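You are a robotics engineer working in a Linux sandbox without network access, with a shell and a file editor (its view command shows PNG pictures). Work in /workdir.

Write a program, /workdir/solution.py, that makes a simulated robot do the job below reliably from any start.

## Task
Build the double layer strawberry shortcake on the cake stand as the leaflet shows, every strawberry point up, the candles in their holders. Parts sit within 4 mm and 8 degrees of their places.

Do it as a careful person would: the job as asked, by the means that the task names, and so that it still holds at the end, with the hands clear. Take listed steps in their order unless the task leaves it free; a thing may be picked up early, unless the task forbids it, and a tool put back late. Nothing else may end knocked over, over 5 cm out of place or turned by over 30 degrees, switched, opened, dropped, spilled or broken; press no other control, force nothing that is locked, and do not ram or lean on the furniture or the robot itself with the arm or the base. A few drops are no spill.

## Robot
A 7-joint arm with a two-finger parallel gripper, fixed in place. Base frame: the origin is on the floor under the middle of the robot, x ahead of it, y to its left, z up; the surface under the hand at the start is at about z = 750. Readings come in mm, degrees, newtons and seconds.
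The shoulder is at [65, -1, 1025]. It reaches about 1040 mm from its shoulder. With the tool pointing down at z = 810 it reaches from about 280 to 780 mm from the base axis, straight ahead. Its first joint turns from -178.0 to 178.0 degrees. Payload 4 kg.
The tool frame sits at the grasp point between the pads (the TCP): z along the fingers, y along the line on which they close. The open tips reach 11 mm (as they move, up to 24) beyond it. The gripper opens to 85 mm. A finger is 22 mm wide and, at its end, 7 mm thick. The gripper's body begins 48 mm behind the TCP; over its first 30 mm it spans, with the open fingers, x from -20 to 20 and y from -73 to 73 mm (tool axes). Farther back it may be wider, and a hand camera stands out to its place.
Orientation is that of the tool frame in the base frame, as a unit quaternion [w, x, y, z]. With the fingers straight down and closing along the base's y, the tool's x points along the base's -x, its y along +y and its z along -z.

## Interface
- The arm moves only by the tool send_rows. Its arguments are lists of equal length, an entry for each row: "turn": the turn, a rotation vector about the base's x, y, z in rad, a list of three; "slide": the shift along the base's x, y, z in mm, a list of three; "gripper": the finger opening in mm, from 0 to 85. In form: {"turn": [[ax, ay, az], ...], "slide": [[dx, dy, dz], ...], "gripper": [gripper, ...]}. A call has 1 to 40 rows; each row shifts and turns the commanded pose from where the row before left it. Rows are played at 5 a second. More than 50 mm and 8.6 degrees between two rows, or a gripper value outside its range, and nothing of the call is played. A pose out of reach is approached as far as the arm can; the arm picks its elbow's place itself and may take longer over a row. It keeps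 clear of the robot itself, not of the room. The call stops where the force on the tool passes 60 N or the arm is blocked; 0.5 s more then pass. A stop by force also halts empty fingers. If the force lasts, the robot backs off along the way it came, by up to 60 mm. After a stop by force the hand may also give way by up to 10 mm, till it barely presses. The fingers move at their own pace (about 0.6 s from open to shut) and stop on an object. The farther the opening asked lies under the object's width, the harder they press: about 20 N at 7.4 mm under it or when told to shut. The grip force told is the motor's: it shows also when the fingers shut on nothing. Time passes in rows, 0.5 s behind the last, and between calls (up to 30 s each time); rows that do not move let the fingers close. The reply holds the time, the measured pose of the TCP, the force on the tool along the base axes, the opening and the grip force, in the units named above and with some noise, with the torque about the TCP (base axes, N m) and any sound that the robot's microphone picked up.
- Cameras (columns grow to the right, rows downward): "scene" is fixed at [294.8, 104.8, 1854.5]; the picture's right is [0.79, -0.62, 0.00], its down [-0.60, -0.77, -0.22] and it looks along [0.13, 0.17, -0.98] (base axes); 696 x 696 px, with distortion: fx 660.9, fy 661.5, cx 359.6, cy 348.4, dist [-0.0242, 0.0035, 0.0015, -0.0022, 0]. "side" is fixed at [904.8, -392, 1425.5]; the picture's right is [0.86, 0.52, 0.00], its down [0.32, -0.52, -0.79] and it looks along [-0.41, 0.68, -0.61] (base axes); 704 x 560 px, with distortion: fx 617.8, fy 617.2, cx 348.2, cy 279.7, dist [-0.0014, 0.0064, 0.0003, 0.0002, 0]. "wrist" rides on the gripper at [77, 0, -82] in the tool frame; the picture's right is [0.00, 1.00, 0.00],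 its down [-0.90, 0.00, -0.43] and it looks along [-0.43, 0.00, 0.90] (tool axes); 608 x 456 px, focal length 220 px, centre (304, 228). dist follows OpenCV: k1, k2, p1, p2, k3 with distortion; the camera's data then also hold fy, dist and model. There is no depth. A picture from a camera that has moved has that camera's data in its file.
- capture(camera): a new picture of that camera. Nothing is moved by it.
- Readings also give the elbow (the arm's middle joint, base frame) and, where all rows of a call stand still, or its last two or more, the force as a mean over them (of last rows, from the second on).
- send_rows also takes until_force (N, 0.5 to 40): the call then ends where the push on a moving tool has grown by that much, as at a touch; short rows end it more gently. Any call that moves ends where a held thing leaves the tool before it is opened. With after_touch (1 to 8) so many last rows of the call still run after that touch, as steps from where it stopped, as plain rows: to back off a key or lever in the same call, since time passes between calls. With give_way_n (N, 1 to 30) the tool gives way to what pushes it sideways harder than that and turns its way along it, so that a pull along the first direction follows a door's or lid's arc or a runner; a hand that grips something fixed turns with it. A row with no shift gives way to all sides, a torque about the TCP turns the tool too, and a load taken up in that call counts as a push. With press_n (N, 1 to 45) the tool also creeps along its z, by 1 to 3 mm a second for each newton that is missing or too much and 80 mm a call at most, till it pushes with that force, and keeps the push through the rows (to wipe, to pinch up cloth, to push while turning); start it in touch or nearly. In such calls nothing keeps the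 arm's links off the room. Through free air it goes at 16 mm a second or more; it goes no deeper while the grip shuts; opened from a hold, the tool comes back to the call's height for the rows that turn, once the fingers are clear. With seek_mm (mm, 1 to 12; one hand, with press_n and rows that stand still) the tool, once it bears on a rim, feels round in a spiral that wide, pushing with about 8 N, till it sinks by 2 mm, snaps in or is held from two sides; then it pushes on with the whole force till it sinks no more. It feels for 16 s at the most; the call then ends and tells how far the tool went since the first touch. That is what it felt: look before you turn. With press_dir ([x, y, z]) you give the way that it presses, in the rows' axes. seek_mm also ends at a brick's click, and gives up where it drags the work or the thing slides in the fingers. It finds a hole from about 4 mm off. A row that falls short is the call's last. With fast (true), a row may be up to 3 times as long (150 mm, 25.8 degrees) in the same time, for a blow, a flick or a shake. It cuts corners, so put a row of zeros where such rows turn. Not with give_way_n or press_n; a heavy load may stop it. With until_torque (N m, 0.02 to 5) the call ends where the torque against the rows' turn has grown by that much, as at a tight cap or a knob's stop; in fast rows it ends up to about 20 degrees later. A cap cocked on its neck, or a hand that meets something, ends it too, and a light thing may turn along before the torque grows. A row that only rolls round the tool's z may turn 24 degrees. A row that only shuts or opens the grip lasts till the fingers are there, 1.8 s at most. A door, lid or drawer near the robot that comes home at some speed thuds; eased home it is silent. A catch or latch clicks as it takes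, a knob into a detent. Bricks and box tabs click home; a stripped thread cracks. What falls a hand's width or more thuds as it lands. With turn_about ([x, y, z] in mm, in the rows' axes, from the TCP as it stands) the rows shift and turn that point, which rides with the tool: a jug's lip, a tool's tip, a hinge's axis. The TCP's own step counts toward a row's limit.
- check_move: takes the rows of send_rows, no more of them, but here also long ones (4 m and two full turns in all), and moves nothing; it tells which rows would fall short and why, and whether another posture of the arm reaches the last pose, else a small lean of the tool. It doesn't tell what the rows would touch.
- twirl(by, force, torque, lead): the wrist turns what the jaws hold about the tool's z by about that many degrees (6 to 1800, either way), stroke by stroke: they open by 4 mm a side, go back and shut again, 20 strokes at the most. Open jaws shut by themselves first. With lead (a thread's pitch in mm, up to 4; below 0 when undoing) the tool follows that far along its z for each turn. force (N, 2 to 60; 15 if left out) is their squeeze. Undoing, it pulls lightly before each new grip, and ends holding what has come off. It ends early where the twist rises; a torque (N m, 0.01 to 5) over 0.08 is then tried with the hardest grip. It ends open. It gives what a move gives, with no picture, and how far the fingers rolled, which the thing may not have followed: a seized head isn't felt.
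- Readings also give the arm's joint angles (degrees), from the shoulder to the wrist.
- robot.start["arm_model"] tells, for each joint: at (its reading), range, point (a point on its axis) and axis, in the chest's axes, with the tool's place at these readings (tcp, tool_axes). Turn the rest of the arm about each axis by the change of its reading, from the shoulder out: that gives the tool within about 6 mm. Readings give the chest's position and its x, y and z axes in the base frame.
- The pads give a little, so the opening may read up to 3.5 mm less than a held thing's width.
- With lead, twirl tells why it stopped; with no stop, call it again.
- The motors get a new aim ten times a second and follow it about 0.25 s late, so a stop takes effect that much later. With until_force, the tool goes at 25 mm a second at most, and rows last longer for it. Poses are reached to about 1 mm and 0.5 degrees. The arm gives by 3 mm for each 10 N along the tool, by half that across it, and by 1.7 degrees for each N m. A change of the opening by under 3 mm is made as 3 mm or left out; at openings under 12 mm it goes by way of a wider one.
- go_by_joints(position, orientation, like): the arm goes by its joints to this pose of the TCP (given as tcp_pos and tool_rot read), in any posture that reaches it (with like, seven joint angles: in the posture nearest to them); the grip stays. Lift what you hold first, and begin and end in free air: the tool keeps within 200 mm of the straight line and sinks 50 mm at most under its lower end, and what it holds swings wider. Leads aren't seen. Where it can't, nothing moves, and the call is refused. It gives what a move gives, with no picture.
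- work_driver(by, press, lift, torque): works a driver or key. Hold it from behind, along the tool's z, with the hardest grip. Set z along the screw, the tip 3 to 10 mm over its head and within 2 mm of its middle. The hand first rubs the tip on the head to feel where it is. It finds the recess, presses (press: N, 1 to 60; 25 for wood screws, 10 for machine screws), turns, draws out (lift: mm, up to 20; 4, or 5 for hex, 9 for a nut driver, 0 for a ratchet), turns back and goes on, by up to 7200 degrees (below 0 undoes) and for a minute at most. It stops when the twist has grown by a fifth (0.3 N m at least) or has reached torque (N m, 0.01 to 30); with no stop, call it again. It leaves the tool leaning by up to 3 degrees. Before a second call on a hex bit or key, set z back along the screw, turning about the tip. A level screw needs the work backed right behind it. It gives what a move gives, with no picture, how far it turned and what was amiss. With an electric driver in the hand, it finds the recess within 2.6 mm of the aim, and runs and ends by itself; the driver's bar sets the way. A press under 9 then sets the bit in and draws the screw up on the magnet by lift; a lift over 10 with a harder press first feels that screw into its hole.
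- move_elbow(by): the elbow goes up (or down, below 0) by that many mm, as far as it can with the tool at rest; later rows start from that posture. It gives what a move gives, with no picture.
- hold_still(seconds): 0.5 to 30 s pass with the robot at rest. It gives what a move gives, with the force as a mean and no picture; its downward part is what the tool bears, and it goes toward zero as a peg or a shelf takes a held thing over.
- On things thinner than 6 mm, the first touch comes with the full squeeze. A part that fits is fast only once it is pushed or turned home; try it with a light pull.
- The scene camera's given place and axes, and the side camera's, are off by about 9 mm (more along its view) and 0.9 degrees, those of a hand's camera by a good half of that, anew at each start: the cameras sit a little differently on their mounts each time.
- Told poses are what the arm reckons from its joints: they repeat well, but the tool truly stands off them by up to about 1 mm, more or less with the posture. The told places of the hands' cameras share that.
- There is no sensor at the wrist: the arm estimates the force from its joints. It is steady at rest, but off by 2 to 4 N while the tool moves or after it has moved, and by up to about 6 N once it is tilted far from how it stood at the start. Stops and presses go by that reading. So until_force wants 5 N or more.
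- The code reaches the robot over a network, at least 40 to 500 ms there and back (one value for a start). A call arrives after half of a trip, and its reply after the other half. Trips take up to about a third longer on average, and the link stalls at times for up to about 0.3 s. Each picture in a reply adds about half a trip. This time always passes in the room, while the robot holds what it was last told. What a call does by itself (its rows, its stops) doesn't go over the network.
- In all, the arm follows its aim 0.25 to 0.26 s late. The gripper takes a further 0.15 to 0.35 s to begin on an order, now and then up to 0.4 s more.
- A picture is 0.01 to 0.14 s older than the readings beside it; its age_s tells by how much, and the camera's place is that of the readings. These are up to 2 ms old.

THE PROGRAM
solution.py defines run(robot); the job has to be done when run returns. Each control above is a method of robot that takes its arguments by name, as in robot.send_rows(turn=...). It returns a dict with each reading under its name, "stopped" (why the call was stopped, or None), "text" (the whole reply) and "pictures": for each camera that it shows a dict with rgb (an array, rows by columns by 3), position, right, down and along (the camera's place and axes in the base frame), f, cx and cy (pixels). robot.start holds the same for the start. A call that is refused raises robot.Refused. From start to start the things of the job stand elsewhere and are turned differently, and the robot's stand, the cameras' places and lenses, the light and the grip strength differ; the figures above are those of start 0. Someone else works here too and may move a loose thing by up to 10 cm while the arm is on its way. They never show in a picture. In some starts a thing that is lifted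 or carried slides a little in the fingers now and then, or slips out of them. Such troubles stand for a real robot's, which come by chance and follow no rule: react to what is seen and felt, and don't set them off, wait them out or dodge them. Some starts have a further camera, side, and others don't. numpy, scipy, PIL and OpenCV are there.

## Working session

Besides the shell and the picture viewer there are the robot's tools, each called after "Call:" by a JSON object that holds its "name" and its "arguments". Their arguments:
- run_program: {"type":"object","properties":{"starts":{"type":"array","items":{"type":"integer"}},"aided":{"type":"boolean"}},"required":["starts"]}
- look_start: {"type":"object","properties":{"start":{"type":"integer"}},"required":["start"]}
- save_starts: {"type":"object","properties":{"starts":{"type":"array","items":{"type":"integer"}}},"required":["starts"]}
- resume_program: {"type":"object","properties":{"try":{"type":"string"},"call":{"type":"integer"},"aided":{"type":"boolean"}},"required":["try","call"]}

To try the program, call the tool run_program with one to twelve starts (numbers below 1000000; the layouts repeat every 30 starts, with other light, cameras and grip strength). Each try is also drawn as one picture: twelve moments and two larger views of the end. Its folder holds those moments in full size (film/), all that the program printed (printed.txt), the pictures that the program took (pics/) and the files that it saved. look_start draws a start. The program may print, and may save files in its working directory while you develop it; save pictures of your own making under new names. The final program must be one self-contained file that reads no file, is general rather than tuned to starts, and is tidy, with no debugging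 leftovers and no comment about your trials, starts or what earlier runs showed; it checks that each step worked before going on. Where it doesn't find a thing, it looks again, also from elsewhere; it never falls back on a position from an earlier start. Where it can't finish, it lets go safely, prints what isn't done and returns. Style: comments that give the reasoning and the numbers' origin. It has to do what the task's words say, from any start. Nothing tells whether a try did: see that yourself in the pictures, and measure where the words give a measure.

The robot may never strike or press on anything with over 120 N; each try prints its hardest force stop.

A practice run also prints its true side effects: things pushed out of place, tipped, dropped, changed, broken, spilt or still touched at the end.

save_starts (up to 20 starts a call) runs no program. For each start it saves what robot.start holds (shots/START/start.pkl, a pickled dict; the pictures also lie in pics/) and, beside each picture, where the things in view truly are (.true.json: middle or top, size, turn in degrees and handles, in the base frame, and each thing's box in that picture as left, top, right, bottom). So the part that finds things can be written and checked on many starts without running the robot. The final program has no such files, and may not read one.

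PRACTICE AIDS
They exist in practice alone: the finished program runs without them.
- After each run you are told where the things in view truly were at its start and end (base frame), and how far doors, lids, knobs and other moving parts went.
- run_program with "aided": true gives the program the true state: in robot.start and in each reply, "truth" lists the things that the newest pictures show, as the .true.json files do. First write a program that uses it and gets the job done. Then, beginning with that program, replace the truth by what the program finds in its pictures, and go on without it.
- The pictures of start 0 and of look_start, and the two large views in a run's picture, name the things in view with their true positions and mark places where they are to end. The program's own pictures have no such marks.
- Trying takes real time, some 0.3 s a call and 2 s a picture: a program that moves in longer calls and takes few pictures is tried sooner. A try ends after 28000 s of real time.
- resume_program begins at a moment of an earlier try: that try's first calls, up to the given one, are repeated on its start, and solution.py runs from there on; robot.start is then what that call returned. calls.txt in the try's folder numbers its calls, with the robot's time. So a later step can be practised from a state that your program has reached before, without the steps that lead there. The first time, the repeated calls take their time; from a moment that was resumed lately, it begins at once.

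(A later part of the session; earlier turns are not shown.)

View /workdir/runs/070_start100/film.png

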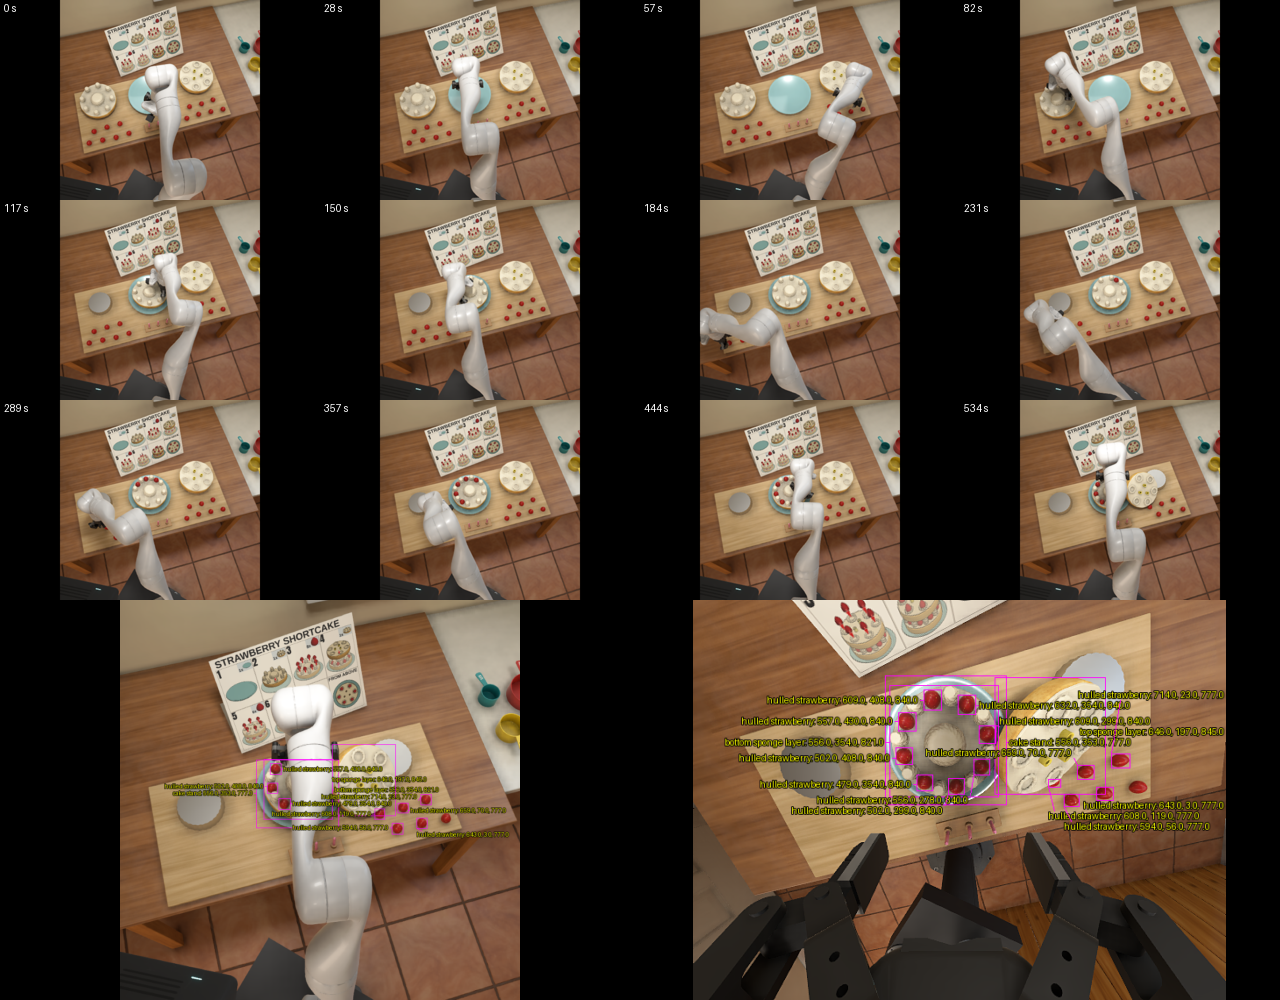

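```bash
cd /workdir; for r in runs/069_*; do echo $(basename $r) $(grep -h "^strength" $r/log.txt); grep -h "^trial" $r/log.txt | cut -c7-150 | head -8; done 2>/dev/null | head -64; ls -d runs/06[0-9]_* | sed 's/_start.*//' | uniq -c
```

```text
069_start30 strength 34.8
A 25.7/1.6 20.8/8.8 | 20.5/7.9 20.5/6.7 20.1/6.8(STOP row 22:) squash 0.7 -> 3.1
B 20.5/3.3(STOP row 8: ) | 19.5/0.1 20.1/1.6 19.5/0.1 squash -0.5 -> -0.2
C 25.7/0.7 24.1/6.6 21.1/7.5 | 20.8/6.9 20.8/6.7 20.8/6.0 squash -2.9 -> -2.9
D 25.7/2.2 20.8/7.8 | 20.5/7.4 20.5/7.0 20.5/6.3 squash -0.9 -> -0.7
B 20.5/7.1 | 20.5/6.8 20.5/6.6 20.5/6.1 squash 2.8 -> 2.7
C 26.4/0.3 24.4/5.5 20.8/7.0 | 20.8/6.9 20.8/6.4 20.8/6.3 squash 0.6 -> 0.7
D 25.1/2.3 21.1/7.0 | 20.8/5.4 20.8/5.6 20.5/5.4 squash -2.6 -> -2.8
A 26.1/0.6 20.8/7.2 | 20.8/7.0 20.8/6.8 20.8/7.1 squash -1.0 -> 0.6
069_start40 strength 33.5
D 24.8/2.5 20.8/8.7 | 20.8/5.0 20.8/5.2 20.8/4.6 squash 0.5 -> 3.2
A 25.6/0.7 20.8/7.9 | 20.3/6.7 20.3/6.4 20.0/5.5 squash 0.3 -> -1.8
B 20.8/9.9 | 20.0/4.2 20.3/4.7 20.3/4.4 squash -3.0 -> 1.2
C 25.6/0.7 23.7/7.0 18.4/36.6(STOP row 8: ) | 19.5/0.6(STOP row 7: ) 20.8/4.6(STOP row 6: ) 20.3/3.2 squash 0.0 -> 0.0
069_start42 strength 21.0
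C 26.5/0.7 24.4/10.0 21.2/8.2 | 20.7/5.3 20.7/5.7 20.7/5.2 squash 0.6 -> 2.3
D 24.4/0.7 20.5/2.5 | 19.6/0.4(STOP row 3: ) 20.0/1.8 19.6/0.0 squash -1.0 -> 0.4
A 26.0/0.4 21.6/8.2 | 20.7/6.6 20.5/6.6 20.5/6.6 squash -3.1 -> -1.0
B 20.7/7.2 | 20.5/6.2 20.5/6.1 20.5/6.1 squash 0.7 -> -0.4
D 25.3/1.3 20.7/6.6 | 20.7/6.2 20.7/5.8 20.7/5.5 squash 0.9 -> 1.3
A 25.5/1.0 21.2/8.0 | 20.7/5.4 20.7/5.5 20.7/5.0 squash 0.7 -> -1.2
B 20.7/7.1 | 20.0/5.0 20.5/4.9 20.5/4.6 squash -1.0 -> -0.4
C 26.0/0.4 23.9/7.9 20.7/8.1 | 20.7/5.4 20.7/5.7 20.7/5.6 squash 0.9 -> 0.8
069_start45 strength 33.0
C 26.7/1.2 22.8/0.0 20.4/6.2 | 19.5/3.0 18.9/0.0(STOP row 1: ) 18.9/0.1 squash 0.6 -> 0.8
D 24.3/0.2 19.2/0.0 | 19.2/0.2 19.2/0.0 19.2/0.1 squash 0.3 -> -0.1
A 25.5/1.2 20.7/9.2 | 20.4/7.6 20.4/8.0 20.4/7.8 squash -0.6 -> -0.2
B 20.4/6.8 | 20.4/7.1 20.4/6.7 20.4/6.7 squash -0.2 -> 0.1
D 27.9/0.3(STOP row 8: ) 21.3/10.6 | 20.7/4.4 21.3/6.0 21.3/5.6 squash -0.4 -> 0.6
A 25.5/0.5 20.7/9.0 | 20.4/7.3 20.4/8.0 20.4/7.7 squash -0.0 -> -0.5
B 20.7/7.7 | 20.7/7.0 20.7/6.9 20.7/7.4 squash -0.5 -> -0.5
C 26.1/0.4 24.3/9.8 20.7/10.2 | 20.4/8.6 20.7/5.9 20.7/5.3 squash 0.3 -> 1.1
069_start49 strength 27.0
C 25.6/0.0 23.9/9.8 20.7/8.1 | 20.3/7.5 20.3/6.9 20.3/7.5 squash 0.5 -> 1.0
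D 24.3/0.5 19.9/5.1 | 18.8/0.6(STOP row 4: ) 18.8/1.0 18.4/0.0 squash 0.2 -> 0.2
A 25.6/1.0 21.3/8.5 | 20.7/6.5 20.7/6.5 20.7/6.5 squash -1.2 -> -1.2
B 20.3/9.7 | 20.3/4.7 20.3/5.2 20.3/5.5 squash 0.5 -> 1.6
D 25.6/1.8 20.7/7.0 | 20.7/7.3 20.7/7.3 20.7/7.8 squash 1.5 -> 1.3
A 25.6/1.3 20.7/10.4 | 20.3/8.0 20.7/5.5 20.7/5.2 squash -0.3 -> -0.3
B 20.3/7.4 | 19.9/6.8 19.9/5.9 19.9/6.3 squash -0.7 -> -1.1
C 25.6/0.2 23.6/7.6 20.3/9.9 | 20.3/7.0 20.3/7.2 20.3/7.4 squash -0.7 -> -0.3
069_start75 strength 34.6
C 25.7/0.8 23.8/8.8 20.5/8.5 | 20.5/8.1 20.1/7.7 29.0/0.1(STOP row 30:) squash 0.6 -> 0.3
D 24.4/0.0 19.1/0.1 | 19.1/0.1 19.1/0.4 19.1/0.2 squash -0.0 -> 0.3
A 26.1/0.5 20.5/9.7 | 20.5/5.9 20.8/6.3 20.8/6.7 squash -0.6 -> 2.3
B 20.5/5.1 | 20.5/5.7 20.5/6.0 20.5/5.2 squash -0.0 -> 0.1
D 24.8/1.5(STOP row 6: ) 21.1/8.6 | 20.8/7.3 20.8/7.1 20.8/7.1 squash -1.8 -> -1.8
A 25.7/2.1 20.1/8.8 | 20.1/6.0(STOP row 7: ) 20.5/5.5(STOP row 19:) 20.1/5.5(STOP row 16:) squash 0.1 -> 3.6
B 20.1/6.7 | 20.1/6.8 20.1/6.5 20.1/6.1 squash -0.8 -> 3.0
C 26.4/0.1 24.1/6.0 20.5/7.9 | 20.5/8.0 20.5/7.6 20.5/7.1 squash -4.0 -> -4.2
      8 runs/060
      6 runs/061
      5 runs/062
      3 runs/063
      4 runs/064
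     12 runs/065
     12 runs/066
     12 runs/067
      2 runs/068
      6 runs/069
```

```bash
cd /workdir; cat dev/e5.py | cut -c1-220 | head -50; for f in dev/e[0-9]*.py dev/f1.py dev/g[0-9].py; do echo "== $f: $(grep -m2 -E '^\s*#|"""' $f | cut -c1-140 | tr '\n' ' ')"; done; ls runs | sed 's/_start.*//' | uniq -c | awk '{printf "%s:%s ",$2,$1}'
```

```text
def experiment(robot):
    try: exp2(robot)
    except Exception: LOG(traceback.format_exc())
def exp2(robot):
    job=Job(robot); hand=job.hand; job.survey()
    d=Pose(at(job.stand.pos,job.board+DISH_HEIGHT+TIP),pointing(azimuth_of(job.stand.pos)))
    job.travel(shifted(d,50*UP),0.); hand.move(shifted(d,4*UP)); hand.move(shifted(d,-5*UP),3.,until_force=5); LOG('TOUCH2',hand.pose.pos[2]-TIP-DISH_HEIGHT,hand.readings['force']); hand.wait(1); LOG('TOUCH2',hand.pose.p
    for rep,(centre,low) in enumerate(((28.5,4.1),(24,3.3),(28.5,4.1),(24,3.3))):
        job.top=job.find_layer(TOP,job.top,120,[job.tins[1][2]+LAYER_THICKNESS])
        azimuth=facing(yaw_of(job.top)+90,job.top.pos,120); own=azimuth-yaw_of(job.top); rot=pointing(own,11)
        grasp=Pose(flat(own,centre)+low*UP-TIP*rot[:,2],rot)
        job.travel(shifted(chain(job.top,grasp),25*UP),26.)
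        job.top,_=_fit([job.look()],TOP,job.top,(0,1,5),(4,2)); start=job.top
        hand.move(chain(start,grasp),50.); hand.settle(chain(start,grasp))
        for less in (0,.3,.6,.9,1.2):
            hand.grip(np.interp(job.strength,(20,28),(10.9,11.8))-less,1); hand.wait(1.)
            if hand.mean_squeeze(2)>5.2: break
            hand.release(26); hand.wait(1.5)
        holder=flat(own,27)+7*UP; cur=[inverse(grasp)]; t0=hand.readings['time']
        def see(tag):
            p,s=_fit([job.look()],TOP,chain(hand.pose,cur[0]),range(6),(8,4,2,2)); cur[0]=chain(inverse(hand.pose),p)
            rel=chain(grasp,cur[0]); LOG('HANG',rep,centre,tag,f"t{hand.readings['time']-t0:.1f} w{hand.width}/{hand.squeeze}",'slide',(placed(rel,holder)-holder)@spin(UP,own),'turn',Rotation.from_matrix(rel.rot).as_rotv
        see('pinched')
        edge=TIN_RADIUS+(start.pos-job.tins[1])@flat(azimuth)
        path=[chain(shifted(rolled(start,azimuth,edge,HANG*s),(min(1,4*s)+10*max(0,3*s-2)**2)*UP),grasp) for s in ease(30)]
        hand.confirm=hand.holds
        try:
            hand.follow(path); see('rolled')
            for k in range(7):
                hand.move(shifted(path[-1],np.array([0,0,15.])+flat(azimuth+90,20*(k%2))),70.); see('moved')
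            hand.move(path[-1],40.); hand.follow(path[::-1]); see('down')
        except Dropped: LOG('HANG dropped',hand.readings['time']-t0)
        hand.release(26); hand.wait(1.5); hand.move(backed(hand.pose,30),60.)
== dev/e1.py: 
== dev/e10.py: 
== dev/e11.py: 
== dev/e2.py: 
== dev/e3.py: 
== dev/e4.py: 
== dev/e5.py: 
== dev/e6.py: 
== dev/e7.py: 
== dev/e8.py: 
== dev/e9.py: 
== dev/f1.py: 
== dev/g1.py: 
== dev/g2.py: 
== dev/g3.py: 
002:1 003:1 004:1 005:1 006:1 007:1 008:1 009:1 010:1 011:1 012:1 013:1 014:1 015:1 016:1 017:1 018:1 019:8 020:3 021:2 022:1 023:1 024:3 025:2 026:1 027:2 028:1 029:1 030:1 031:1 032:3 033:2 034:1 035:1 036:4 037:1 038:3 039:1 040:3 041:1 042:1 043:1 044:1 045:1 046:1 047:1 048:1 049:1 050:1 051:2 052:1 053:1 054:12 055:6 056:8 057:4 058:3 059:2 060:8 061:6 062:5 063:3 064:4 065:12 066:12 067:12 068:2 069:6 070:12 
```

```bash
cd /workdir; for n in 003 004 005 006 007 008 009 010 011 012 013 014 015 016 017 018; do d=$(ls -d runs/${n}_* | head -1); echo "== $d: $(head -c 330 $d/printed.txt | tr '\n' '|')"; done 2>/dev/null | cut -c1-300; grep -l HANG runs/*/log.txt | head; grep -h "^HANG" $(grep -l ^HANG runs/*/log.txt | tail -1) | cut -c1-150 | head -24
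```

```text
== runs/003_start0:  t 2.5 pos [260.5, 459.6, 899.7] err [ 0.5 -0.4 -0.3] F [-0.5, 0.1, -0.3] T [-0.01, -0.14, 0.0] w 85.1 gf 0.0 q [59.2, 34.4, -11.4, 87.8, 7.6, 58.4, 152.5] []| t 5.5 pos [260.2, 459.9, 859.3] err [ 0.2 -0.1 -0.7] F [-0.8, 0.8, -0.2] T [-0.23, -0.19, 0.05] w 85.1 gf 0.1 q [34.0, 5
== runs/004_start0: home t 7.6 [298.1, 349.5, 950.1] err [0.1 0.5 0.1] F [-1.3, 0.6, -0.1] g 85.0 w 85.1 gf 0.1 [20.5, 30.8, -53.1, 97.6, 26.9, 65.5, -36.1] []|at t 11.1 [297.9, 348.7, 793.4] err [-0.1 -0.3  0.4] F [-0.3, -0.8, 0.3] g 45.0 w 45.2 gf 0.0  ['mean force: [-0.14, -0.58, 0.05]']| grip t 
== runs/005_start0: home t 6.3 [298.0, 349.1, 950.2] err [0.  0.1 0.2] F [-1.1, 1.6, -0.1] g 85.0 w 85.1 gf 0.1 [55.9, 21.0, 0.7, 99.1, -0.6, 60.0, -9.8] []|mound t 10.8 [363.3, 584.0, 846.0] err [0.3 0.  0. ] F [-0.7, -0.6, -0.2] g 85.0 w 85.1 gf 0.0 [62.8, 57.8, 0.5, 49.6, -0.2, 72.3, -17.8] ['mea
== runs/006_start0: home t 6.3 [298.4, 348.9, 949.5] err [ 0.4 -0.1 -0.5] F [-0.7, 1.4, -0.6] g 85.0 w 85.1 gf 0.1 [56.3, 21.0, 1.3, 99.3, -0.7, 59.7, -9.5] []|over t 11.3 [757.2, 168.4, 909.4] err [-0.1  1.2  0.5] F [-1.4, 1.1, 0.6] g 85.0 w 85.1 gf 0.0 [6.6, 55.3, -4.8, 45.9, -8.9, 67.5, 48.6] []|
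== runs/007_start0: h 20 865.2 [(58, 58.3, 0.1), (55, 56.4, 3.8)]|h 15 860.9 [(61, 61.6, 0.4), (58, 59.7, 3.2)]|h 10 855.8 [(64, 64.8, 0.4), (61, 62.3, 3.8)]|h 6 851.1 [(67, 67.3, 0.0), (64, 65.5, 2.4)]|h 3 848.8 [(67, 68.0, 1.0), (64, 65.9, 4.6)]|at t 55.9 [363.6, 583.5, 847.6] err [ 0.6 -0.5  0.4]
== runs/008_start0: grip [363.7, 584.1, 848.7] F [-1.2, -0.9, 1.0] g 54 w 57.2 gf 9.2  []|still [364.3, 583.1, 848.9] F [-1.5, -1.5, 1.2] g 54 w 56.8 gf 6.9  []|lift [([363.0, 585.0, 825.0], -34.0, 2)] [363.1, 585.3, 850.5] F [0.5, -0.8, 0.7] g 54 w 56.4 gf 5.7  []|lift [([363.0, 584.0, 825.0], -34.
== runs/009_start0: at [405.6, 516.3, 854.0] F [-0.7, 0.3, -0.7] g 42.0 w 42.0 gf 0.0 [49.5, 53.1, -15.5, 60.3, 13.5, 68.2, 58.3] []|grip [405.5, 516.3, 854.1] F [-0.7, 0.5, -0.6] g 30.0 w 30.0 gf 0.0  []|grip [405.7, 516.4, 854.1] F [-0.2, 0.5, -0.4] g 27.0 w 27.2 gf 0.2  []|grip [405.7, 516.3, 854
== runs/010_start0: at [758.2, 169.4, 850.9] F [-0.1, 1.0, 0.4] g 85.0 w 85.1 gf 0.1 [10.0, 61.7, -2.2, 40.9, -5.0, 69.8, 45.5] []|60 [(61.6, 2.2), (61.6, 2.6), (61.6, 2.6), (61.6, 2.1), (61.2, 1.6), (61.2, 1.8)]|59 [(60.8, 4.4), (60.0, 2.2), (60.0, 2.4), (59.7, 1.7), (60.0, 2.4), (59.7, 2.0)]|58 [(
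== runs/011_start0: at [363.3, 583.8, 849.7] F [-0.9, 0.4, 1.1] g 76.0 w 76.0 gf 0.0  []|70 [(70.5, 0.0), (69.9, 0.0), (69.9, 0.0), (69.9, 0.1)] [363.3 583.8 849.8]|67 [(67.6, 0.3), (67.3, 0.9), (67.3, 0.5), (67.3, 0.0)] [363.3 583.8 849.9]|64 [(65.9, 3.3), (65.9, 3.8), (65.5, 3.6), (65.2, 2.7)] [36
== runs/012_start0: at [406.6, 515.5, 854.2] F [-0.1, 0.7, -0.5] g 42.0 w 42.0 gf 0.1 [57.4, 51.6, 3.5, 61.2, -3.2, 67.0, -21.6] []|28 [(27.9, 0.0), (27.9, 0.1), (27.9, 0.0), (27.9, 0.0)] [406.6 515.5 854.3]|25 [(25.6, 1.0), (25.6, 0.6), (25.6, 1.1), (25.6, 1.2)] [406.6 515.5 854. ]|22 [(24.9, 7.0),
== runs/013_start0: at [776.6, 180.1, 852.4] F [-1.2, 1.1, 0.5] g 72.0 w 72.0 gf 0.0 [20.8, 59.2, 12.8, 47.8, -6.7, 59.4, -17.9] []|[776.78575216 180.14385762 851.66734335]|64 [(64.0, 0.0), (64.0, 0.0), (64.0, 0.0), (64.0, 0.1)] [776.6 180.1 852.5] [([767.0, 181.0, 816.0], -35.0, 0)]|61 [(61.9, 1.5)
== runs/014_start0: at [777.8, 180.5, 850.8] F [-0.9, 0.9, 0.4] g 72.0 w 72.0 gf 0.0 [19.7, 62.1, 12.4, 40.8, -7.3, 66.2, -17.7] []|[777.75976531 180.05864251 851.04240149]|63 [(63.3, 0.5), (63.3, 0.8), (63.3, 0.6)] [777.9 180.4 851.1]|60 [(61.6, 2.6), (61.6, 2.1), (61.6, 2.0)] [777.5 180.1 851. ]|5
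== runs/015_start0: at [777.1, 180.5, 851.4] F [-1.1, 1.0, 0.5] g 72.0 w 72.0 gf 0.0 [19.5, 61.6, 12.2, 41.8, -7.4, 65.5, -17.1] []|[777.75976531 180.05864251 851.04240149]|62.5 [(63.3, 0.5), (63.3, 0.4), (63.3, 0.3)] [777.2 180.4 851.6]|59.5 [(60.8, 3.8), (60.4, 3.2), (60.0, 2.1)] [777.  180.8 851.
== runs/016_start0: [(50.0, 6.2), (50.0, 6.2), (50.0, 6.3), (50.0, 6.4), (50.0, 6.2), (50.0, 5.6), (50.0, 6.4), (50.0, 7.2), (50.0, 6.0), (50.0, 6.5), (50.0, 6.0), (50.0, 5.9)]|still (([749.0, 183.0, 950.0], -36.0, 26), [-18.2, -0.2, 34.4]) [741.5, 183.5, 988.2] F [-2.7, 0.1, -3.5] g 47.5 w 50.0 gf 
== runs/017_start0: at [([547.0, 365.0, 777.0], -45.0, 0), ([546.0, 359.0, 822.0], -41.0, 0)] [546.0, 358.6, 846.9] F [-0.3, -0.4, 0.5] g 78.0 w 78.1 gf 0.0  []|68 [(68.0, 0.0), (68.0, 0.1), (68.0, 0.0)] [546.1 358.6 847. ]|65 [(66.3, 2.8), (65.9, 1.8), (65.9, 2.1)] [546.4 358.5 846.7]|62 [(64.0, 6.
== runs/018_start1: over t7 [436.5, 293.3, 1041.1] F [0.2, 1.4, -0.4] g 85.0 w 85.2 gf 0.1|bottom ([361.0, 585.0, 825.0], -35.0, 0) ([544.0, 365.0, 777.0], -45.0, 0)|pinched t55 [404.3, 517.7, 854.0] F [0.9, -1.5, 1.8] g 19.0 w 21.6 gf 6.7|nose up t56 [404.1, 518.0, 862.8] F [-2.3, -2.1, -4.7] g 19.
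runs/055_start1/log.txt
runs/055_start11/log.txt
runs/055_start13/log.txt
runs/055_start3/log.txt
runs/055_start4/log.txt
runs/055_start5/log.txt
runs/056_start1/log.txt
runs/056_start11/log.txt
runs/056_start13/log.txt
runs/056_start18/log.txt
HANG spread w14.4/0.1 [-0.3, -0.3, 2.1] [ 0.8  0.9 -3.6] tilt 0 vs 0 yaw -35.0
HANG spread w16.8/0.0 [0.5, -0.4, 2.3] [ 0.9  0.5 -3.1] tilt 0 vs 0 yaw -35.0
HANG spread w18.3/0.0 [-2.2, -0.4, -0.1] [ 2.   0.  -2.1] tilt 0 vs 0 yaw -35.0
HANG rolled w17.7/0.1 [-0.3, -0.9, -0.4] [ 8.5  0.  -3.7] tilt 0 vs 7 yaw -35.0
HANG spread w18.9/0.1 [0.4, -0.5, 3.1] [ 2.   1.4 -2.9] tilt 0 vs 0 yaw -35.0
HANG rolled w18.3/0.0 [-0.4, -0.9, -5.6] [ 2.6  0.6 -5.4] tilt 0 vs 8 yaw -35.0
HANG spread w20.1/0.0 [-0.3, 0.0, 4.2] [-1.   0.3 -5. ] tilt 0 vs 0 yaw -34.0
HANG rolled w19.5/0.1 [-0.8, -0.4, -2.8] [-2.7  0.7 -4.9] tilt 0 vs 8 yaw -35.0
```

```bash
cd /workdir; cut -c1-210 runs/016_start0/printed.txt | head -24; echo; cut -c1-260 runs/015_start0/printed.txt | head -20; echo; grep -h "^HANG" runs/055_start13/log.txt | cut -c1-130 | head -22; grep -h strength runs/055_start13/log.txt | cut -c1-90
```

```text
[(50.0, 6.2), (50.0, 6.2), (50.0, 6.3), (50.0, 6.4), (50.0, 6.2), (50.0, 5.6), (50.0, 6.4), (50.0, 7.2), (50.0, 6.0), (50.0, 6.5), (50.0, 6.0), (50.0, 5.9)]
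still (([749.0, 183.0, 950.0], -36.0, 26), [-18.2, -0.2, 34.4]) [741.5, 183.5, 988.2] F [-2.7, 0.1, -3.5] g 47.5 w 50.0 gf 5.9 [37.9, 36.9, 26.9, 81.4, 0.5, 28.5, -26.0] []
yaw (([749.0, 182.0, 950.0], -42.0, 26), [-18.1, 0.1, 34.6]) [741.5, 183.4, 988.3] F [-1.2, 0.0, -2.1] g 47.5 w 50.0 gf 6.1 [42.0, 39.1, 32.1, 78.8, 0.7, 32.5, -33.7] []
1 (([712.0, 212.0, 950.0], -41.0, 26), [-18.4, 0.4, 34.3]) [704.9, 214.0, 988.2] F [-2.2, -0.2, -3.1] g 47.5 w 50.0 gf 6.5 [49.8, 37.4, 35.8, 83.5, 3.0, 31.9, -38.8] []
2 (([674.0, 241.0, 950.0], -41.0, 27), [-18.7, 0.4, 33.9]) [667.3, 242.9, 988.1] F [-0.5, -0.2, -2.1] g 47.5 w 49.6 gf 6.2 [57.6, 36.1, 39.3, 87.4, 4.9, 32.2, -44.2] []
3 (([637.0, 272.0, 950.0], -41.0, 27), [-18.7, 0.7, 33.8]) [630.5, 274.2, 988.0] F [-0.7, 0.0, -2.0] g 47.5 w 49.6 gf 5.6 [65.4, 35.5, 42.6, 89.8, 6.6, 33.5, -49.8] []
4 (([600.0, 301.0, 950.0], -42.0, 26), [-18.8, 0.7, 34.0]) [593.8, 302.9, 988.3] F [-0.9, -0.1, -2.4] g 47.5 w 50.0 gf 6.4 [72.3, 35.2, 45.0, 91.0, 7.5, 36.1, -55.0] []
5 (([563.0, 332.0, 950.0], -41.0, 27), [-18.7, 0.3, 34.6]) [555.6, 333.7, 988.6] F [-0.1, -0.4, -2.1] g 47.5 w 49.6 gf 6.6 [81.2, 36.0, 49.4, 92.6, 7.6, 37.3, -59.5] []
6 (([526.0, 362.0, 950.0], -40.0, 26), [-19.0, 0.6, 34.1]) [519.8, 363.9, 988.5] F [-1.3, -0.6, -2.9] g 47.5 w 49.6 gf 5.9 [86.6, 36.7, 50.3, 91.5, 7.6, 41.3, -63.4] []
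back (([748.0, 181.0, 945.0], -30.0, 25), [-22.2, 1.9, 37.9]) [741.5, 183.3, 988.4] F [-1.7, 0.0, -2.9] g 47.5 w 49.6 gf 6.7 [37.8, 36.8, 26.9, 81.6, 0.2, 28.3, -26.1] []
fwd (([525.0, 360.0, 945.0], -35.0, 25), [-22.8, 2.1, 37.2]) [519.6, 363.3, 988.2] F [-0.5, -0.2, -2.0] g 47.5 w 49.6 gf 5.6 [86.7, 36.6, 49.9, 91.9, 9.0, 41.0, -64.6] []
back (([747.0, 181.0, 945.0], -30.0, 25), [-22.7, 1.3, 36.9]) [741.7, 182.9, 988.0] F [-3.6, -0.1, -2.7] g 47.5 w 49.6 gf 4.8 [37.6, 37.1, 26.5, 80.9, 1.1, 29.3, -26.8] []
fwd (([525.0, 361.0, 945.0], -35.0, 25), [-22.6, 1.6, 37.0]) [519.6, 363.7, 988.0] F [-1.8, -0.4, -2.7] g 47.5 w 49.6 gf 5.5 [86.8, 36.5, 50.3, 92.1, 8.3, 40.6, -64.0] []

at [777.1, 180.5, 851.4] F [-1.1, 1.0, 0.5] g 72.0 w 72.0 gf 0.0 [19.5, 61.6, 12.2, 41.8, -7.4, 65.5, -17.1] []
[777.75976531 180.05864251 851.04240149]
62.5 [(63.3, 0.5), (63.3, 0.4), (63.3, 0.3)] [777.2 180.4 851.6]
59.5 [(60.8, 3.8), (60.4, 3.2), (60.0, 2.1)] [777.  180.8 851.5]
56.5 [(58.7, 4.6), (57.6, 2.8), (57.6, 2.2)] [776.8 181.2 851.5]
53.5 [(55.7, 5.3), (55.3, 3.1), (54.7, 2.2)] [776.9 180.8 851.6]
50.5 [(52.4, 4.3), (52.4, 4.6), (52.4, 3.8)] [776.8 180.8 851.8]
47.5 [(51.1, 9.2), (50.4, 7.8), (50.4, 7.3)] [776.8 180.8 851.8]
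(([767.0, 182.0, 816.0], -35.0, 0), [-17.4, -0.3, 32.8])
rolled (([749.0, 182.0, 838.0], -36.0, 24), [-18.5, 0.3, 33.7]) [742.5, 182.8, 875.9] F [-2.2, -0.6, -3.1] g 47.5 w 50.0 gf 7.0  []
lift (([749.0, 183.0, 856.0], -36.0, 25), [-18.2, -0.6, 33.3]) [742.0, 183.1, 893.3] F [-2.3, 0.6, -3.0] g 47.5 w 50.0 gf 6.1  []
lift (([749.0, 183.0, 951.0], -36.0, 26), [-17.6, -0.1, 33.6]) [741.5, 183.6, 988.2] F [-2.8, 0.2, -3.5] g 47.5 w 50.0 gf 6.7  []
over (([525.0, 361.0, 943.0], -36.0, 24), [-22.8, 2.1, 37.0]) [520.0, 364.0, 986.1] F [-1.5, 0.0, -3.1] g 47.5 w 49.6 gf 6.1  []
still (([525.0, 361.0, 943.0], -36.0, 24), [-22.8, 2.0, 37.1]) [520.0, 363.9, 986.2] F [-1.5, 0.0, -3.0] g 47.5 w 49.6 gf 5.4  []
touch (([526.0, 361.0, 921.0], -36.0, 24), [-22.6, 1.8, 36.7]) [521.0, 363.7, 963.8] F [-0.7, 0.8, -2.0] g 47.5 w 49.6 gf 5.5  []
down [([547.0, 359.0, 821.0], -41.0, 0), ([543.0, 358.0, 883.0], -33.0, 0)] (([543.0, 358.0, 883.0], -33.0, 0), [-22.6, 1.5, 35.4]) [557.5, 356.7, 922.4] F [-0.6, 0.8, 4.7] g 47.5 w 50.4 gf 6.9  []

HANG 0 28.5 pinched t0.0 w14.8/17.4 slide [ 2.3  0.1 -3.6] turn [ 1.1  4.4 -0.2] share 0.25
  mount [ -8.7 -10.1   5.9  -1.4   0.1   0.3] board 747.3 strength 0.1 14 [[451.4595875432
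```

```bash
cd /workdir; ls runs/017_start0 runs/018_start1 runs/019_start* -d; ls runs/017_start0 | head -20; cut -c1-200 runs/017_start0/printed.txt | head -14; echo; cut -c1-200 runs/018_start1/printed.txt | head -30; for d in runs/019_start*; do echo $d; grep -i -E "pinch|grip|hang|down" $d/printed.txt | cut -c1-170 | head -4; done | head -24
```

```text
runs/017_start0
runs/018_start1
runs/019_start11
runs/019_start13
runs/019_start2
runs/019_start3
runs/019_start4
runs/019_start5
runs/019_start6
runs/019_start7
calls.txt
film
film.png
k0.pkl
k1.pkl
k2.pkl
k3.pkl
k4.pkl
k5.pkl
k6.pkl
kd-6.pkl
kd3.pkl
pics
printed.txt
solution.py
at [([547.0, 365.0, 777.0], -45.0, 0), ([546.0, 359.0, 822.0], -41.0, 0)] [546.0, 358.6, 846.9] F [-0.3, -0.4, 0.5] g 78.0 w 78.1 gf 0.0  []
68 [(68.0, 0.0), (68.0, 0.1), (68.0, 0.0)] [546.1 358.6 847. ]
65 [(66.3, 2.8), (65.9, 1.8), (65.9, 2.1)] [546.4 358.5 846.7]
62 [(64.0, 6.0), (64.0, 5.5), (64.0, 6.1)] [547.2 358.  849.4]
59 [(62.3, 7.7), (61.9, 7.2), (62.3, 8.2)] [547.4 358.5 850. ]
[([547.0, 365.0, 777.0], -45.0, 0), ([547.0, 359.0, 821.0], -41.0, 1)]
moved [([547.0, 365.0, 777.0], -45.0, 0), ([546.0, 361.0, 819.0], -41.0, 3)] [547.1, 363.9, 847.9] F [-2.4, -2.5, 8.6] g 59.0 w 61.9 gf 8.1  []
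twist 46 [([548.0, 365.0, 777.0], -45.0, 0), ([545.0, 363.0, 819.0], -40.0, 4)] [546.6, 366.2, 846.3] F [-1.0, 1.6, 5.3] g 59.0 w 61.6 gf 6.9  []
twist 36 [([548.0, 365.0, 777.0], -45.0, 0), ([545.0, 363.0, 820.0], -40.0, 3)] [547.5, 364.9, 846.2] F [0.1, 0.2, 5.4] g 59.0 w 61.6 gf 6.6  []
twist 41 [([548.0, 365.0, 777.0], -45.0, 0), ([545.0, 363.0, 821.0], -40.0, 2)] [546.6, 364.9, 846.2] F [0.2, 1.4, 4.8] g 59.0 w 62.3 gf 8.2  []
shift (5, 0, 0) [([548.0, 365.0, 777.0], -45.0, 0), ([548.0, 361.0, 820.0], -39.0, 2)] [550.9, 363.2, 846.1] F [-3.1, -1.2, 6.1] g 59.0 w 61.9 gf 7.7  []
shift (0, 5, 0) [([548.0, 365.0, 777.0], -45.0, 0), ([546.0, 366.0, 820.0], -38.0, 3)] [548.9, 369.8, 847.0] F [-0.2, -3.2, 5.2] g 59.0 w 61.6 gf 6.9  []
shift (-5, 0, 0) [([548.0, 365.0, 777.0], -45.0, 0), ([541.0, 365.0, 820.0], -37.0, 3)] [542.1, 367.4, 847.8] F [2.5, 1.9, 4.8] g 59.0 w 61.2 gf 6.5  []
shift (0, -5, 0) [([548.0, 365.0, 777.0], -45.0, 0), ([544.0, 362.0, 819.0], -36.0, 3)] [545.7, 362.3, 847.3] F [-0.5, 3.8, 5.4] g 59.0 w 61.9 gf 7.3  []

over t7 [436.5, 293.3, 1041.1] F [0.2, 1.4, -0.4] g 85.0 w 85.2 gf 0.1
bottom ([361.0, 585.0, 825.0], -35.0, 0) ([544.0, 365.0, 777.0], -45.0, 0)
pinched t55 [404.3, 517.7, 854.0] F [0.9, -1.5, 1.8] g 19.0 w 21.6 gf 6.7
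nose up t56 [404.1, 518.0, 862.8] F [-2.3, -2.1, -4.7] g 19.0 w 21.1 gf 5.8
([361.0, 585.0, 829.0], -35.0, 4)
dragged t64 [574.7, 291.2, 861.4] F [-0.8, 0.5, -4.2] g 19.0 w 21.1 gf 5.8
([541.0, 363.0, 827.0], -42.0, 3)
down t66 [574.6, 290.0, 852.2] F [0.5, -2.0, -0.9] g 19.0 w 21.1 gf 5.4
bottom ([540.0, 364.0, 821.0], -42.0, 0) ([544.0, 365.0, 777.0], -45.0, 0)
pinched t87 [505.8, 436.3, 851.3] F [-0.9, -1.1, 2.4] g 19.0 w 20.9 gf 8.4
down t91 [513.3, 439.4, 852.4] F [0.3, -0.2, -4.3] g 19.0 w 20.9 gf 7.3
bottom ([544.0, 366.0, 821.0], -45.0, 0) ([544.0, 365.0, 777.0], -45.0, 0)
berry (27.1, 3.5) inhand [ 1.  0. 17.] F 1.4 3.9 err [0.3 0.7 1. ] 0
berry (26.9, 5.8) inhand [ 0.  0. 16.] F 0.5 4.7 err [0. 1. 1.] 0
berry (26.9, 4.4) inhand [ 0. -0. 16.] F -0.4 4.6 err [0.3 0.3 1. ] 0
berry (26.4, 3.2) inhand [ 1.  0. 16.] F 0.0 2.6 err [1. 0. 1.] 0
berry (26.9, 3.9) inhand [ 0.  0. 17.] F 0.1 3.4 err [-0.3  0.3  1. ] 0
berry (26.9, 3.5) inhand [-1. -0. 18.] F 3.2 3.5 err [ 0. -1.  1.] 0
berry (27.1, 4.2) inhand [ 0. -0. 17.] F 1.8 3.4 err [ 0.7 -0.3  1. ] 0
berry (26.9, 6.0) inhand [ 1. -0. 17.] F 0.7 5.3 err [0. 0. 1.] 0
bottom ([544.0, 366.0, 821.0], -45.0, 0)
top ([763.0, 181.0, 816.0], -35.0, 0)
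pinched t316 [773.1, 180.2, 852.1] F [2.6, -2.1, 0.4] g 47.5 w 49.2 gf 8.1
rolled ([747.0, 182.0, 840.0], -36.0, 25) [-18.   1.  34.] t321 [740.8, 183.3, 877.6] F [1.4, -0.6, -4.4] g 47.5 w 49.2 gf 7.1
lifted ([747.0, 182.0, 947.0], -36.0, 26) [-18.   1.  34.] t325 [740.4, 183.2, 984.5] F [0.0, -1.3, -7.1] g 47.5 w 49.2 gf 7.3
carried ([525.0, 370.0, 946.0], -45.0, 26) [-18.   1.  34.] t332 [518.4, 372.3, 983.9] F [2.1, -2.1, -4.2] g 47.5 w 49.2 gf 7.1
landed ([543.0, 365.0, 883.0], -42.0, 0) [-19.   1.  35.] t339 [553.6, 362.8, 921.4] F [-0.3, -1.7, 2.6] g 47.5 w 49.2 gf 8.1
nudged ([544.0, 365.0, 882.0], -41.0, 0) [-19.   2.  36.] t343 [554.8, 363.6, 921.6] F [-0.8, -1.5, -2.3] g 47.5 w 49.2 gf 7.8
nudged ([544.0, 366.0, 883.0], -44.0, 0) [-19.   2.  36.] t346 [554.8, 363.7, 921.7] F [-1.0, -1.3, 3.2] g 47.5 w 49.2 gf 7.8
top ([544.0, 366.0, 883.0], -44.0, 0)
runs/019_start11
runs/019_start13
runs/019_start2
runs/019_start3
runs/019_start4
runs/019_start5
runs/019_start6
runs/019_start7
```

```bash
cd /workdir; for d in $(ls -d runs/0[2-6]*_* | awk -F_ '!s[$1]++'); do echo "$(basename $d) $(grep -o -m1 -E 'def (pinch_holders?|carry_top|place_top|lift_top)[^:]*' $d/solution.py) $(grep -c -E '47\.5|PAIR|pair' $d/solution.py) $(wc -l < $d/solution.py)"; done 2>/dev/null | awk '{printf "%s | ",$0} END{print ""}' | sed 's/def //g; s/_start/:/g' | fold -w 220; for f in dev/dent*.py; do echo == $f; head -c 500 $f; done
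```

```text
020:11  1 97 | 021:11  1 97 | 022:13  2 78 | 023:13  0 82 | 024:11  0 91 | 025:13  0 94 | 026:13  0 77 | 027:11  0 100 | 028:11  0 96 | 029:11  0 97 | 030:11  0 84 | 031:11  0 97 | 032:11  0 86 | 033:11  0 90 | 034:11  0
 91 | 035:2  0 81 | 036:13  0 80 | 037:3 place_top(self) 1 905 | 038:11 place_top(self) 1 937 | 039:3 place_top(self) 1 920 | 040:13 place_top(self) 1 942 | 041:3 pinch_holder(self, azimuth, firmer) 1 1393 | 042:3 pinch_
holder(self, azimuth, firmer) 1 1393 | 043:3 pinch_holder(self, azimuth, firmer) 1 1430 | 044:3 pinch_holder(self, azimuth, firmer) 1 1406 | 045:3 pinch_holder(self, azimuth, firmer) 1 1413 | 046:3 pinch_holder(self, azi
muth, firmer) 1 1417 | 047:3 pinch_holder(self, azimuth, firmer) 1 1417 | 048:3 pinch_holder(self, azimuth, firmer) 1 1438 | 049:3 pinch_holder(self, azimuth, firmer) 1 1448 | 050:3 pinch_holder(self, azimuth, firmer) 1 
1460 | 051:13 pinch_holder(self, azimuth, firmer) 1 1442 | 052:3 pinch_holder(self, azimuth, firmer) 1 1419 | 053:7 pinch_holder(self, azimuth, firmer) 1 1431 | 054:1 pinch_holder(self, azimuth, firmer) 1 1431 | 055:1 pi
nch_holder(self, azimuth, firmer) 1 1474 | 056:1 pinch_holder(self, azimuth, firmer) 1 1484 | 057:1 pinch_holder(self, azimuth, firmer) 1 1485 | 058:11 pinch_holder(self, azimuth, firmer) 1 1471 | 059:11 pinch_holder(sel
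f, azimuth, firmer) 1 1476 | 060:1 pinch_holder(self, azimuth, firmer) 1 1491 | 061:1 pinch_holder(self, azimuth, firmer) 1 1492 | 062:1 pinch_holder(self, azimuth, firmer) 1 1501 | 063:10 pinch_holder(self, azimuth, fir
mer) 1 1467 | 064:1 pinch_holder(self, azimuth, firmer) 1 1460 | 065:31 pinch_holder(self, holder, firmer) 1 1509 | 066:30 pinch_holder(self, holder, firmer) 1 1549 | 067:30 pinch_holder(self, holder, firmer) 1 1583 | 06
8:34 pinch_holder(self, holder, firmer) 1 1600 | 069:30 pinch_holder(self, holder, firmer) 1 1608 | 
== dev/dent.py
import sys; sys.path.insert(0,'dev')
from ds import *; from geo import *
from scipy import ndimage as ndi
def holders(d,z):
    p=d['pic']; f=cv2.GaussianBlur(p['rgb'].astype(np.float32)+4,(0,0),.7); L=np.log(f); y=L[...,1]-L[...,2]; g=L[...,0]-L[...,1]
    m=(y>0.75)&(g<0.32)&(f[...,1]>35); m=ndi.binary_fill_holes(ndi.binary_closing(m,iterations=2)); m=ndi.binary_opening(m,iterations=2)
    lab,n=ndi.label(m); o=[]
    for i in range(1,n+1):
        ys,xs=np.nonzero(lab==i)
        if 150<len(x== dev/dent2.py
import sys; sys.path.insert(0,'dev')
from ds import *; from geo import *
from scipy import ndimage as ndi
def holders(d,z):
    p=d['pic']; f=cv2.GaussianBlur(p['rgb'].astype(np.float32)+4,(0,0),.7); L=np.log(f); y=L[...,1]-L[...,2]; g=L[...,0]-L[...,1]
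    y0=np.median(y[100:200,260:350]); g0=np.median(g[100:200,260:350])
    m=(y>y0+.4)&(g<g0+.2)&(f[...,1]>35); m=ndi.binary_fill_holes(ndi.binary_closing(m,iterations=2)); m=ndi.binary_opening(m,iterations=2)
    lab,n=ndi.label(m); o=[]
    for== dev/dent3.py
import sys; sys.path.insert(0,'dev')
from dent import *
for f in sys.argv[1:]:
    d=load(f); h=holders(d,836)
    if len(h)!=3: print(f,len(h)); continue
    t=[t for t in d['truth'] if 'top' in t['name']][0]; a=np.radians(t['yaw']+90); u=np.array([np.cos(a),np.sin(a),0])
    h=h[np.argsort(h@u)]; w=np.linalg.norm(h[0]-h[1]); l=np.linalg.norm((h[0]+h[1])/2-h[2]); print(f[-6:-4],f'{w/l/1.1547:.3f}',end=' | ')
print()
== dev/dent4.py
import sys; sys.path.insert(0,'dev')
from dent import *
for f in sys.argv[1:]:
    d=load(f); h=holders(d,836)
    if len(h)!=3: print(f,len(h)); continue
    t=[t for t in d['truth'] if 'top' in t['name']][0]; a=np.radians(t['yaw']+90+120*np.arange(3)); m=27*np.c_[np.cos(a),np.sin(a)]
    h=h[:,:2]-h[:,:2].mean(0); h=h[[np.argmax(h@x) for x in m]]; A=np.linalg.lstsq(m,h,rcond=None)[0]; u,s,vt=np.linalg.svd(A)
    print(f[-6:-4],f"{s[1]/s[0]:.3f}@{(np.degrees(np.arctan2(u[1,1],u[0,1]))-t['yaw'])
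```

```bash
cd /workdir; for r in runs/055_start{1,11,3,4,5} ; do echo $r $(grep -ho "strength [0-9.]*" $r/log.txt); grep -h -E "^HANG" $r/log.txt | sed -E 's/HANG //; s/turn.*//; s/slide //; s/ +/ /g; s/(moved|rolled|pinched) //' | awk '{k=$1; $1="";$2=""; if(k!=p){printf "\n  %s:",k}; p=k; printf "%s|",$0}' | cut -c1-420; echo; done; grep -l "^HANG" runs/*/log.txt | sed 's/runs.//; s/.log.txt//' | tr '\n' ' '
```

```text
runs/055_start1 strength 0.0
  t0.0 w15.1/15.8 [ 2. 0.4 -5.5]|

runs/055_start11 strength 0.2
  t0.0 w14.1/21.4 [ 0. -1. -4.1]|

runs/055_start3 strength 0.1
  t0.0 w14.7/16.1 [ 2.3 -0.3 -2.5]|

runs/055_start4 strength 0.0
  t0.0 w13.7/15.7 [-0.2 -1.1 -3.9]|

runs/055_start5 strength 0.0
  t0.0 w15.6/12.4 [ 1.4 -0.3 -7.3]|

055_start1 055_start11 055_start13 055_start3 055_start4 055_start5 056_start1 056_start11 056_start13 056_start18 056_start3 056_start4 056_start5 056_start8 057_start1 057_start11 057_start5 057_start8 059_start11 059_start5 
```

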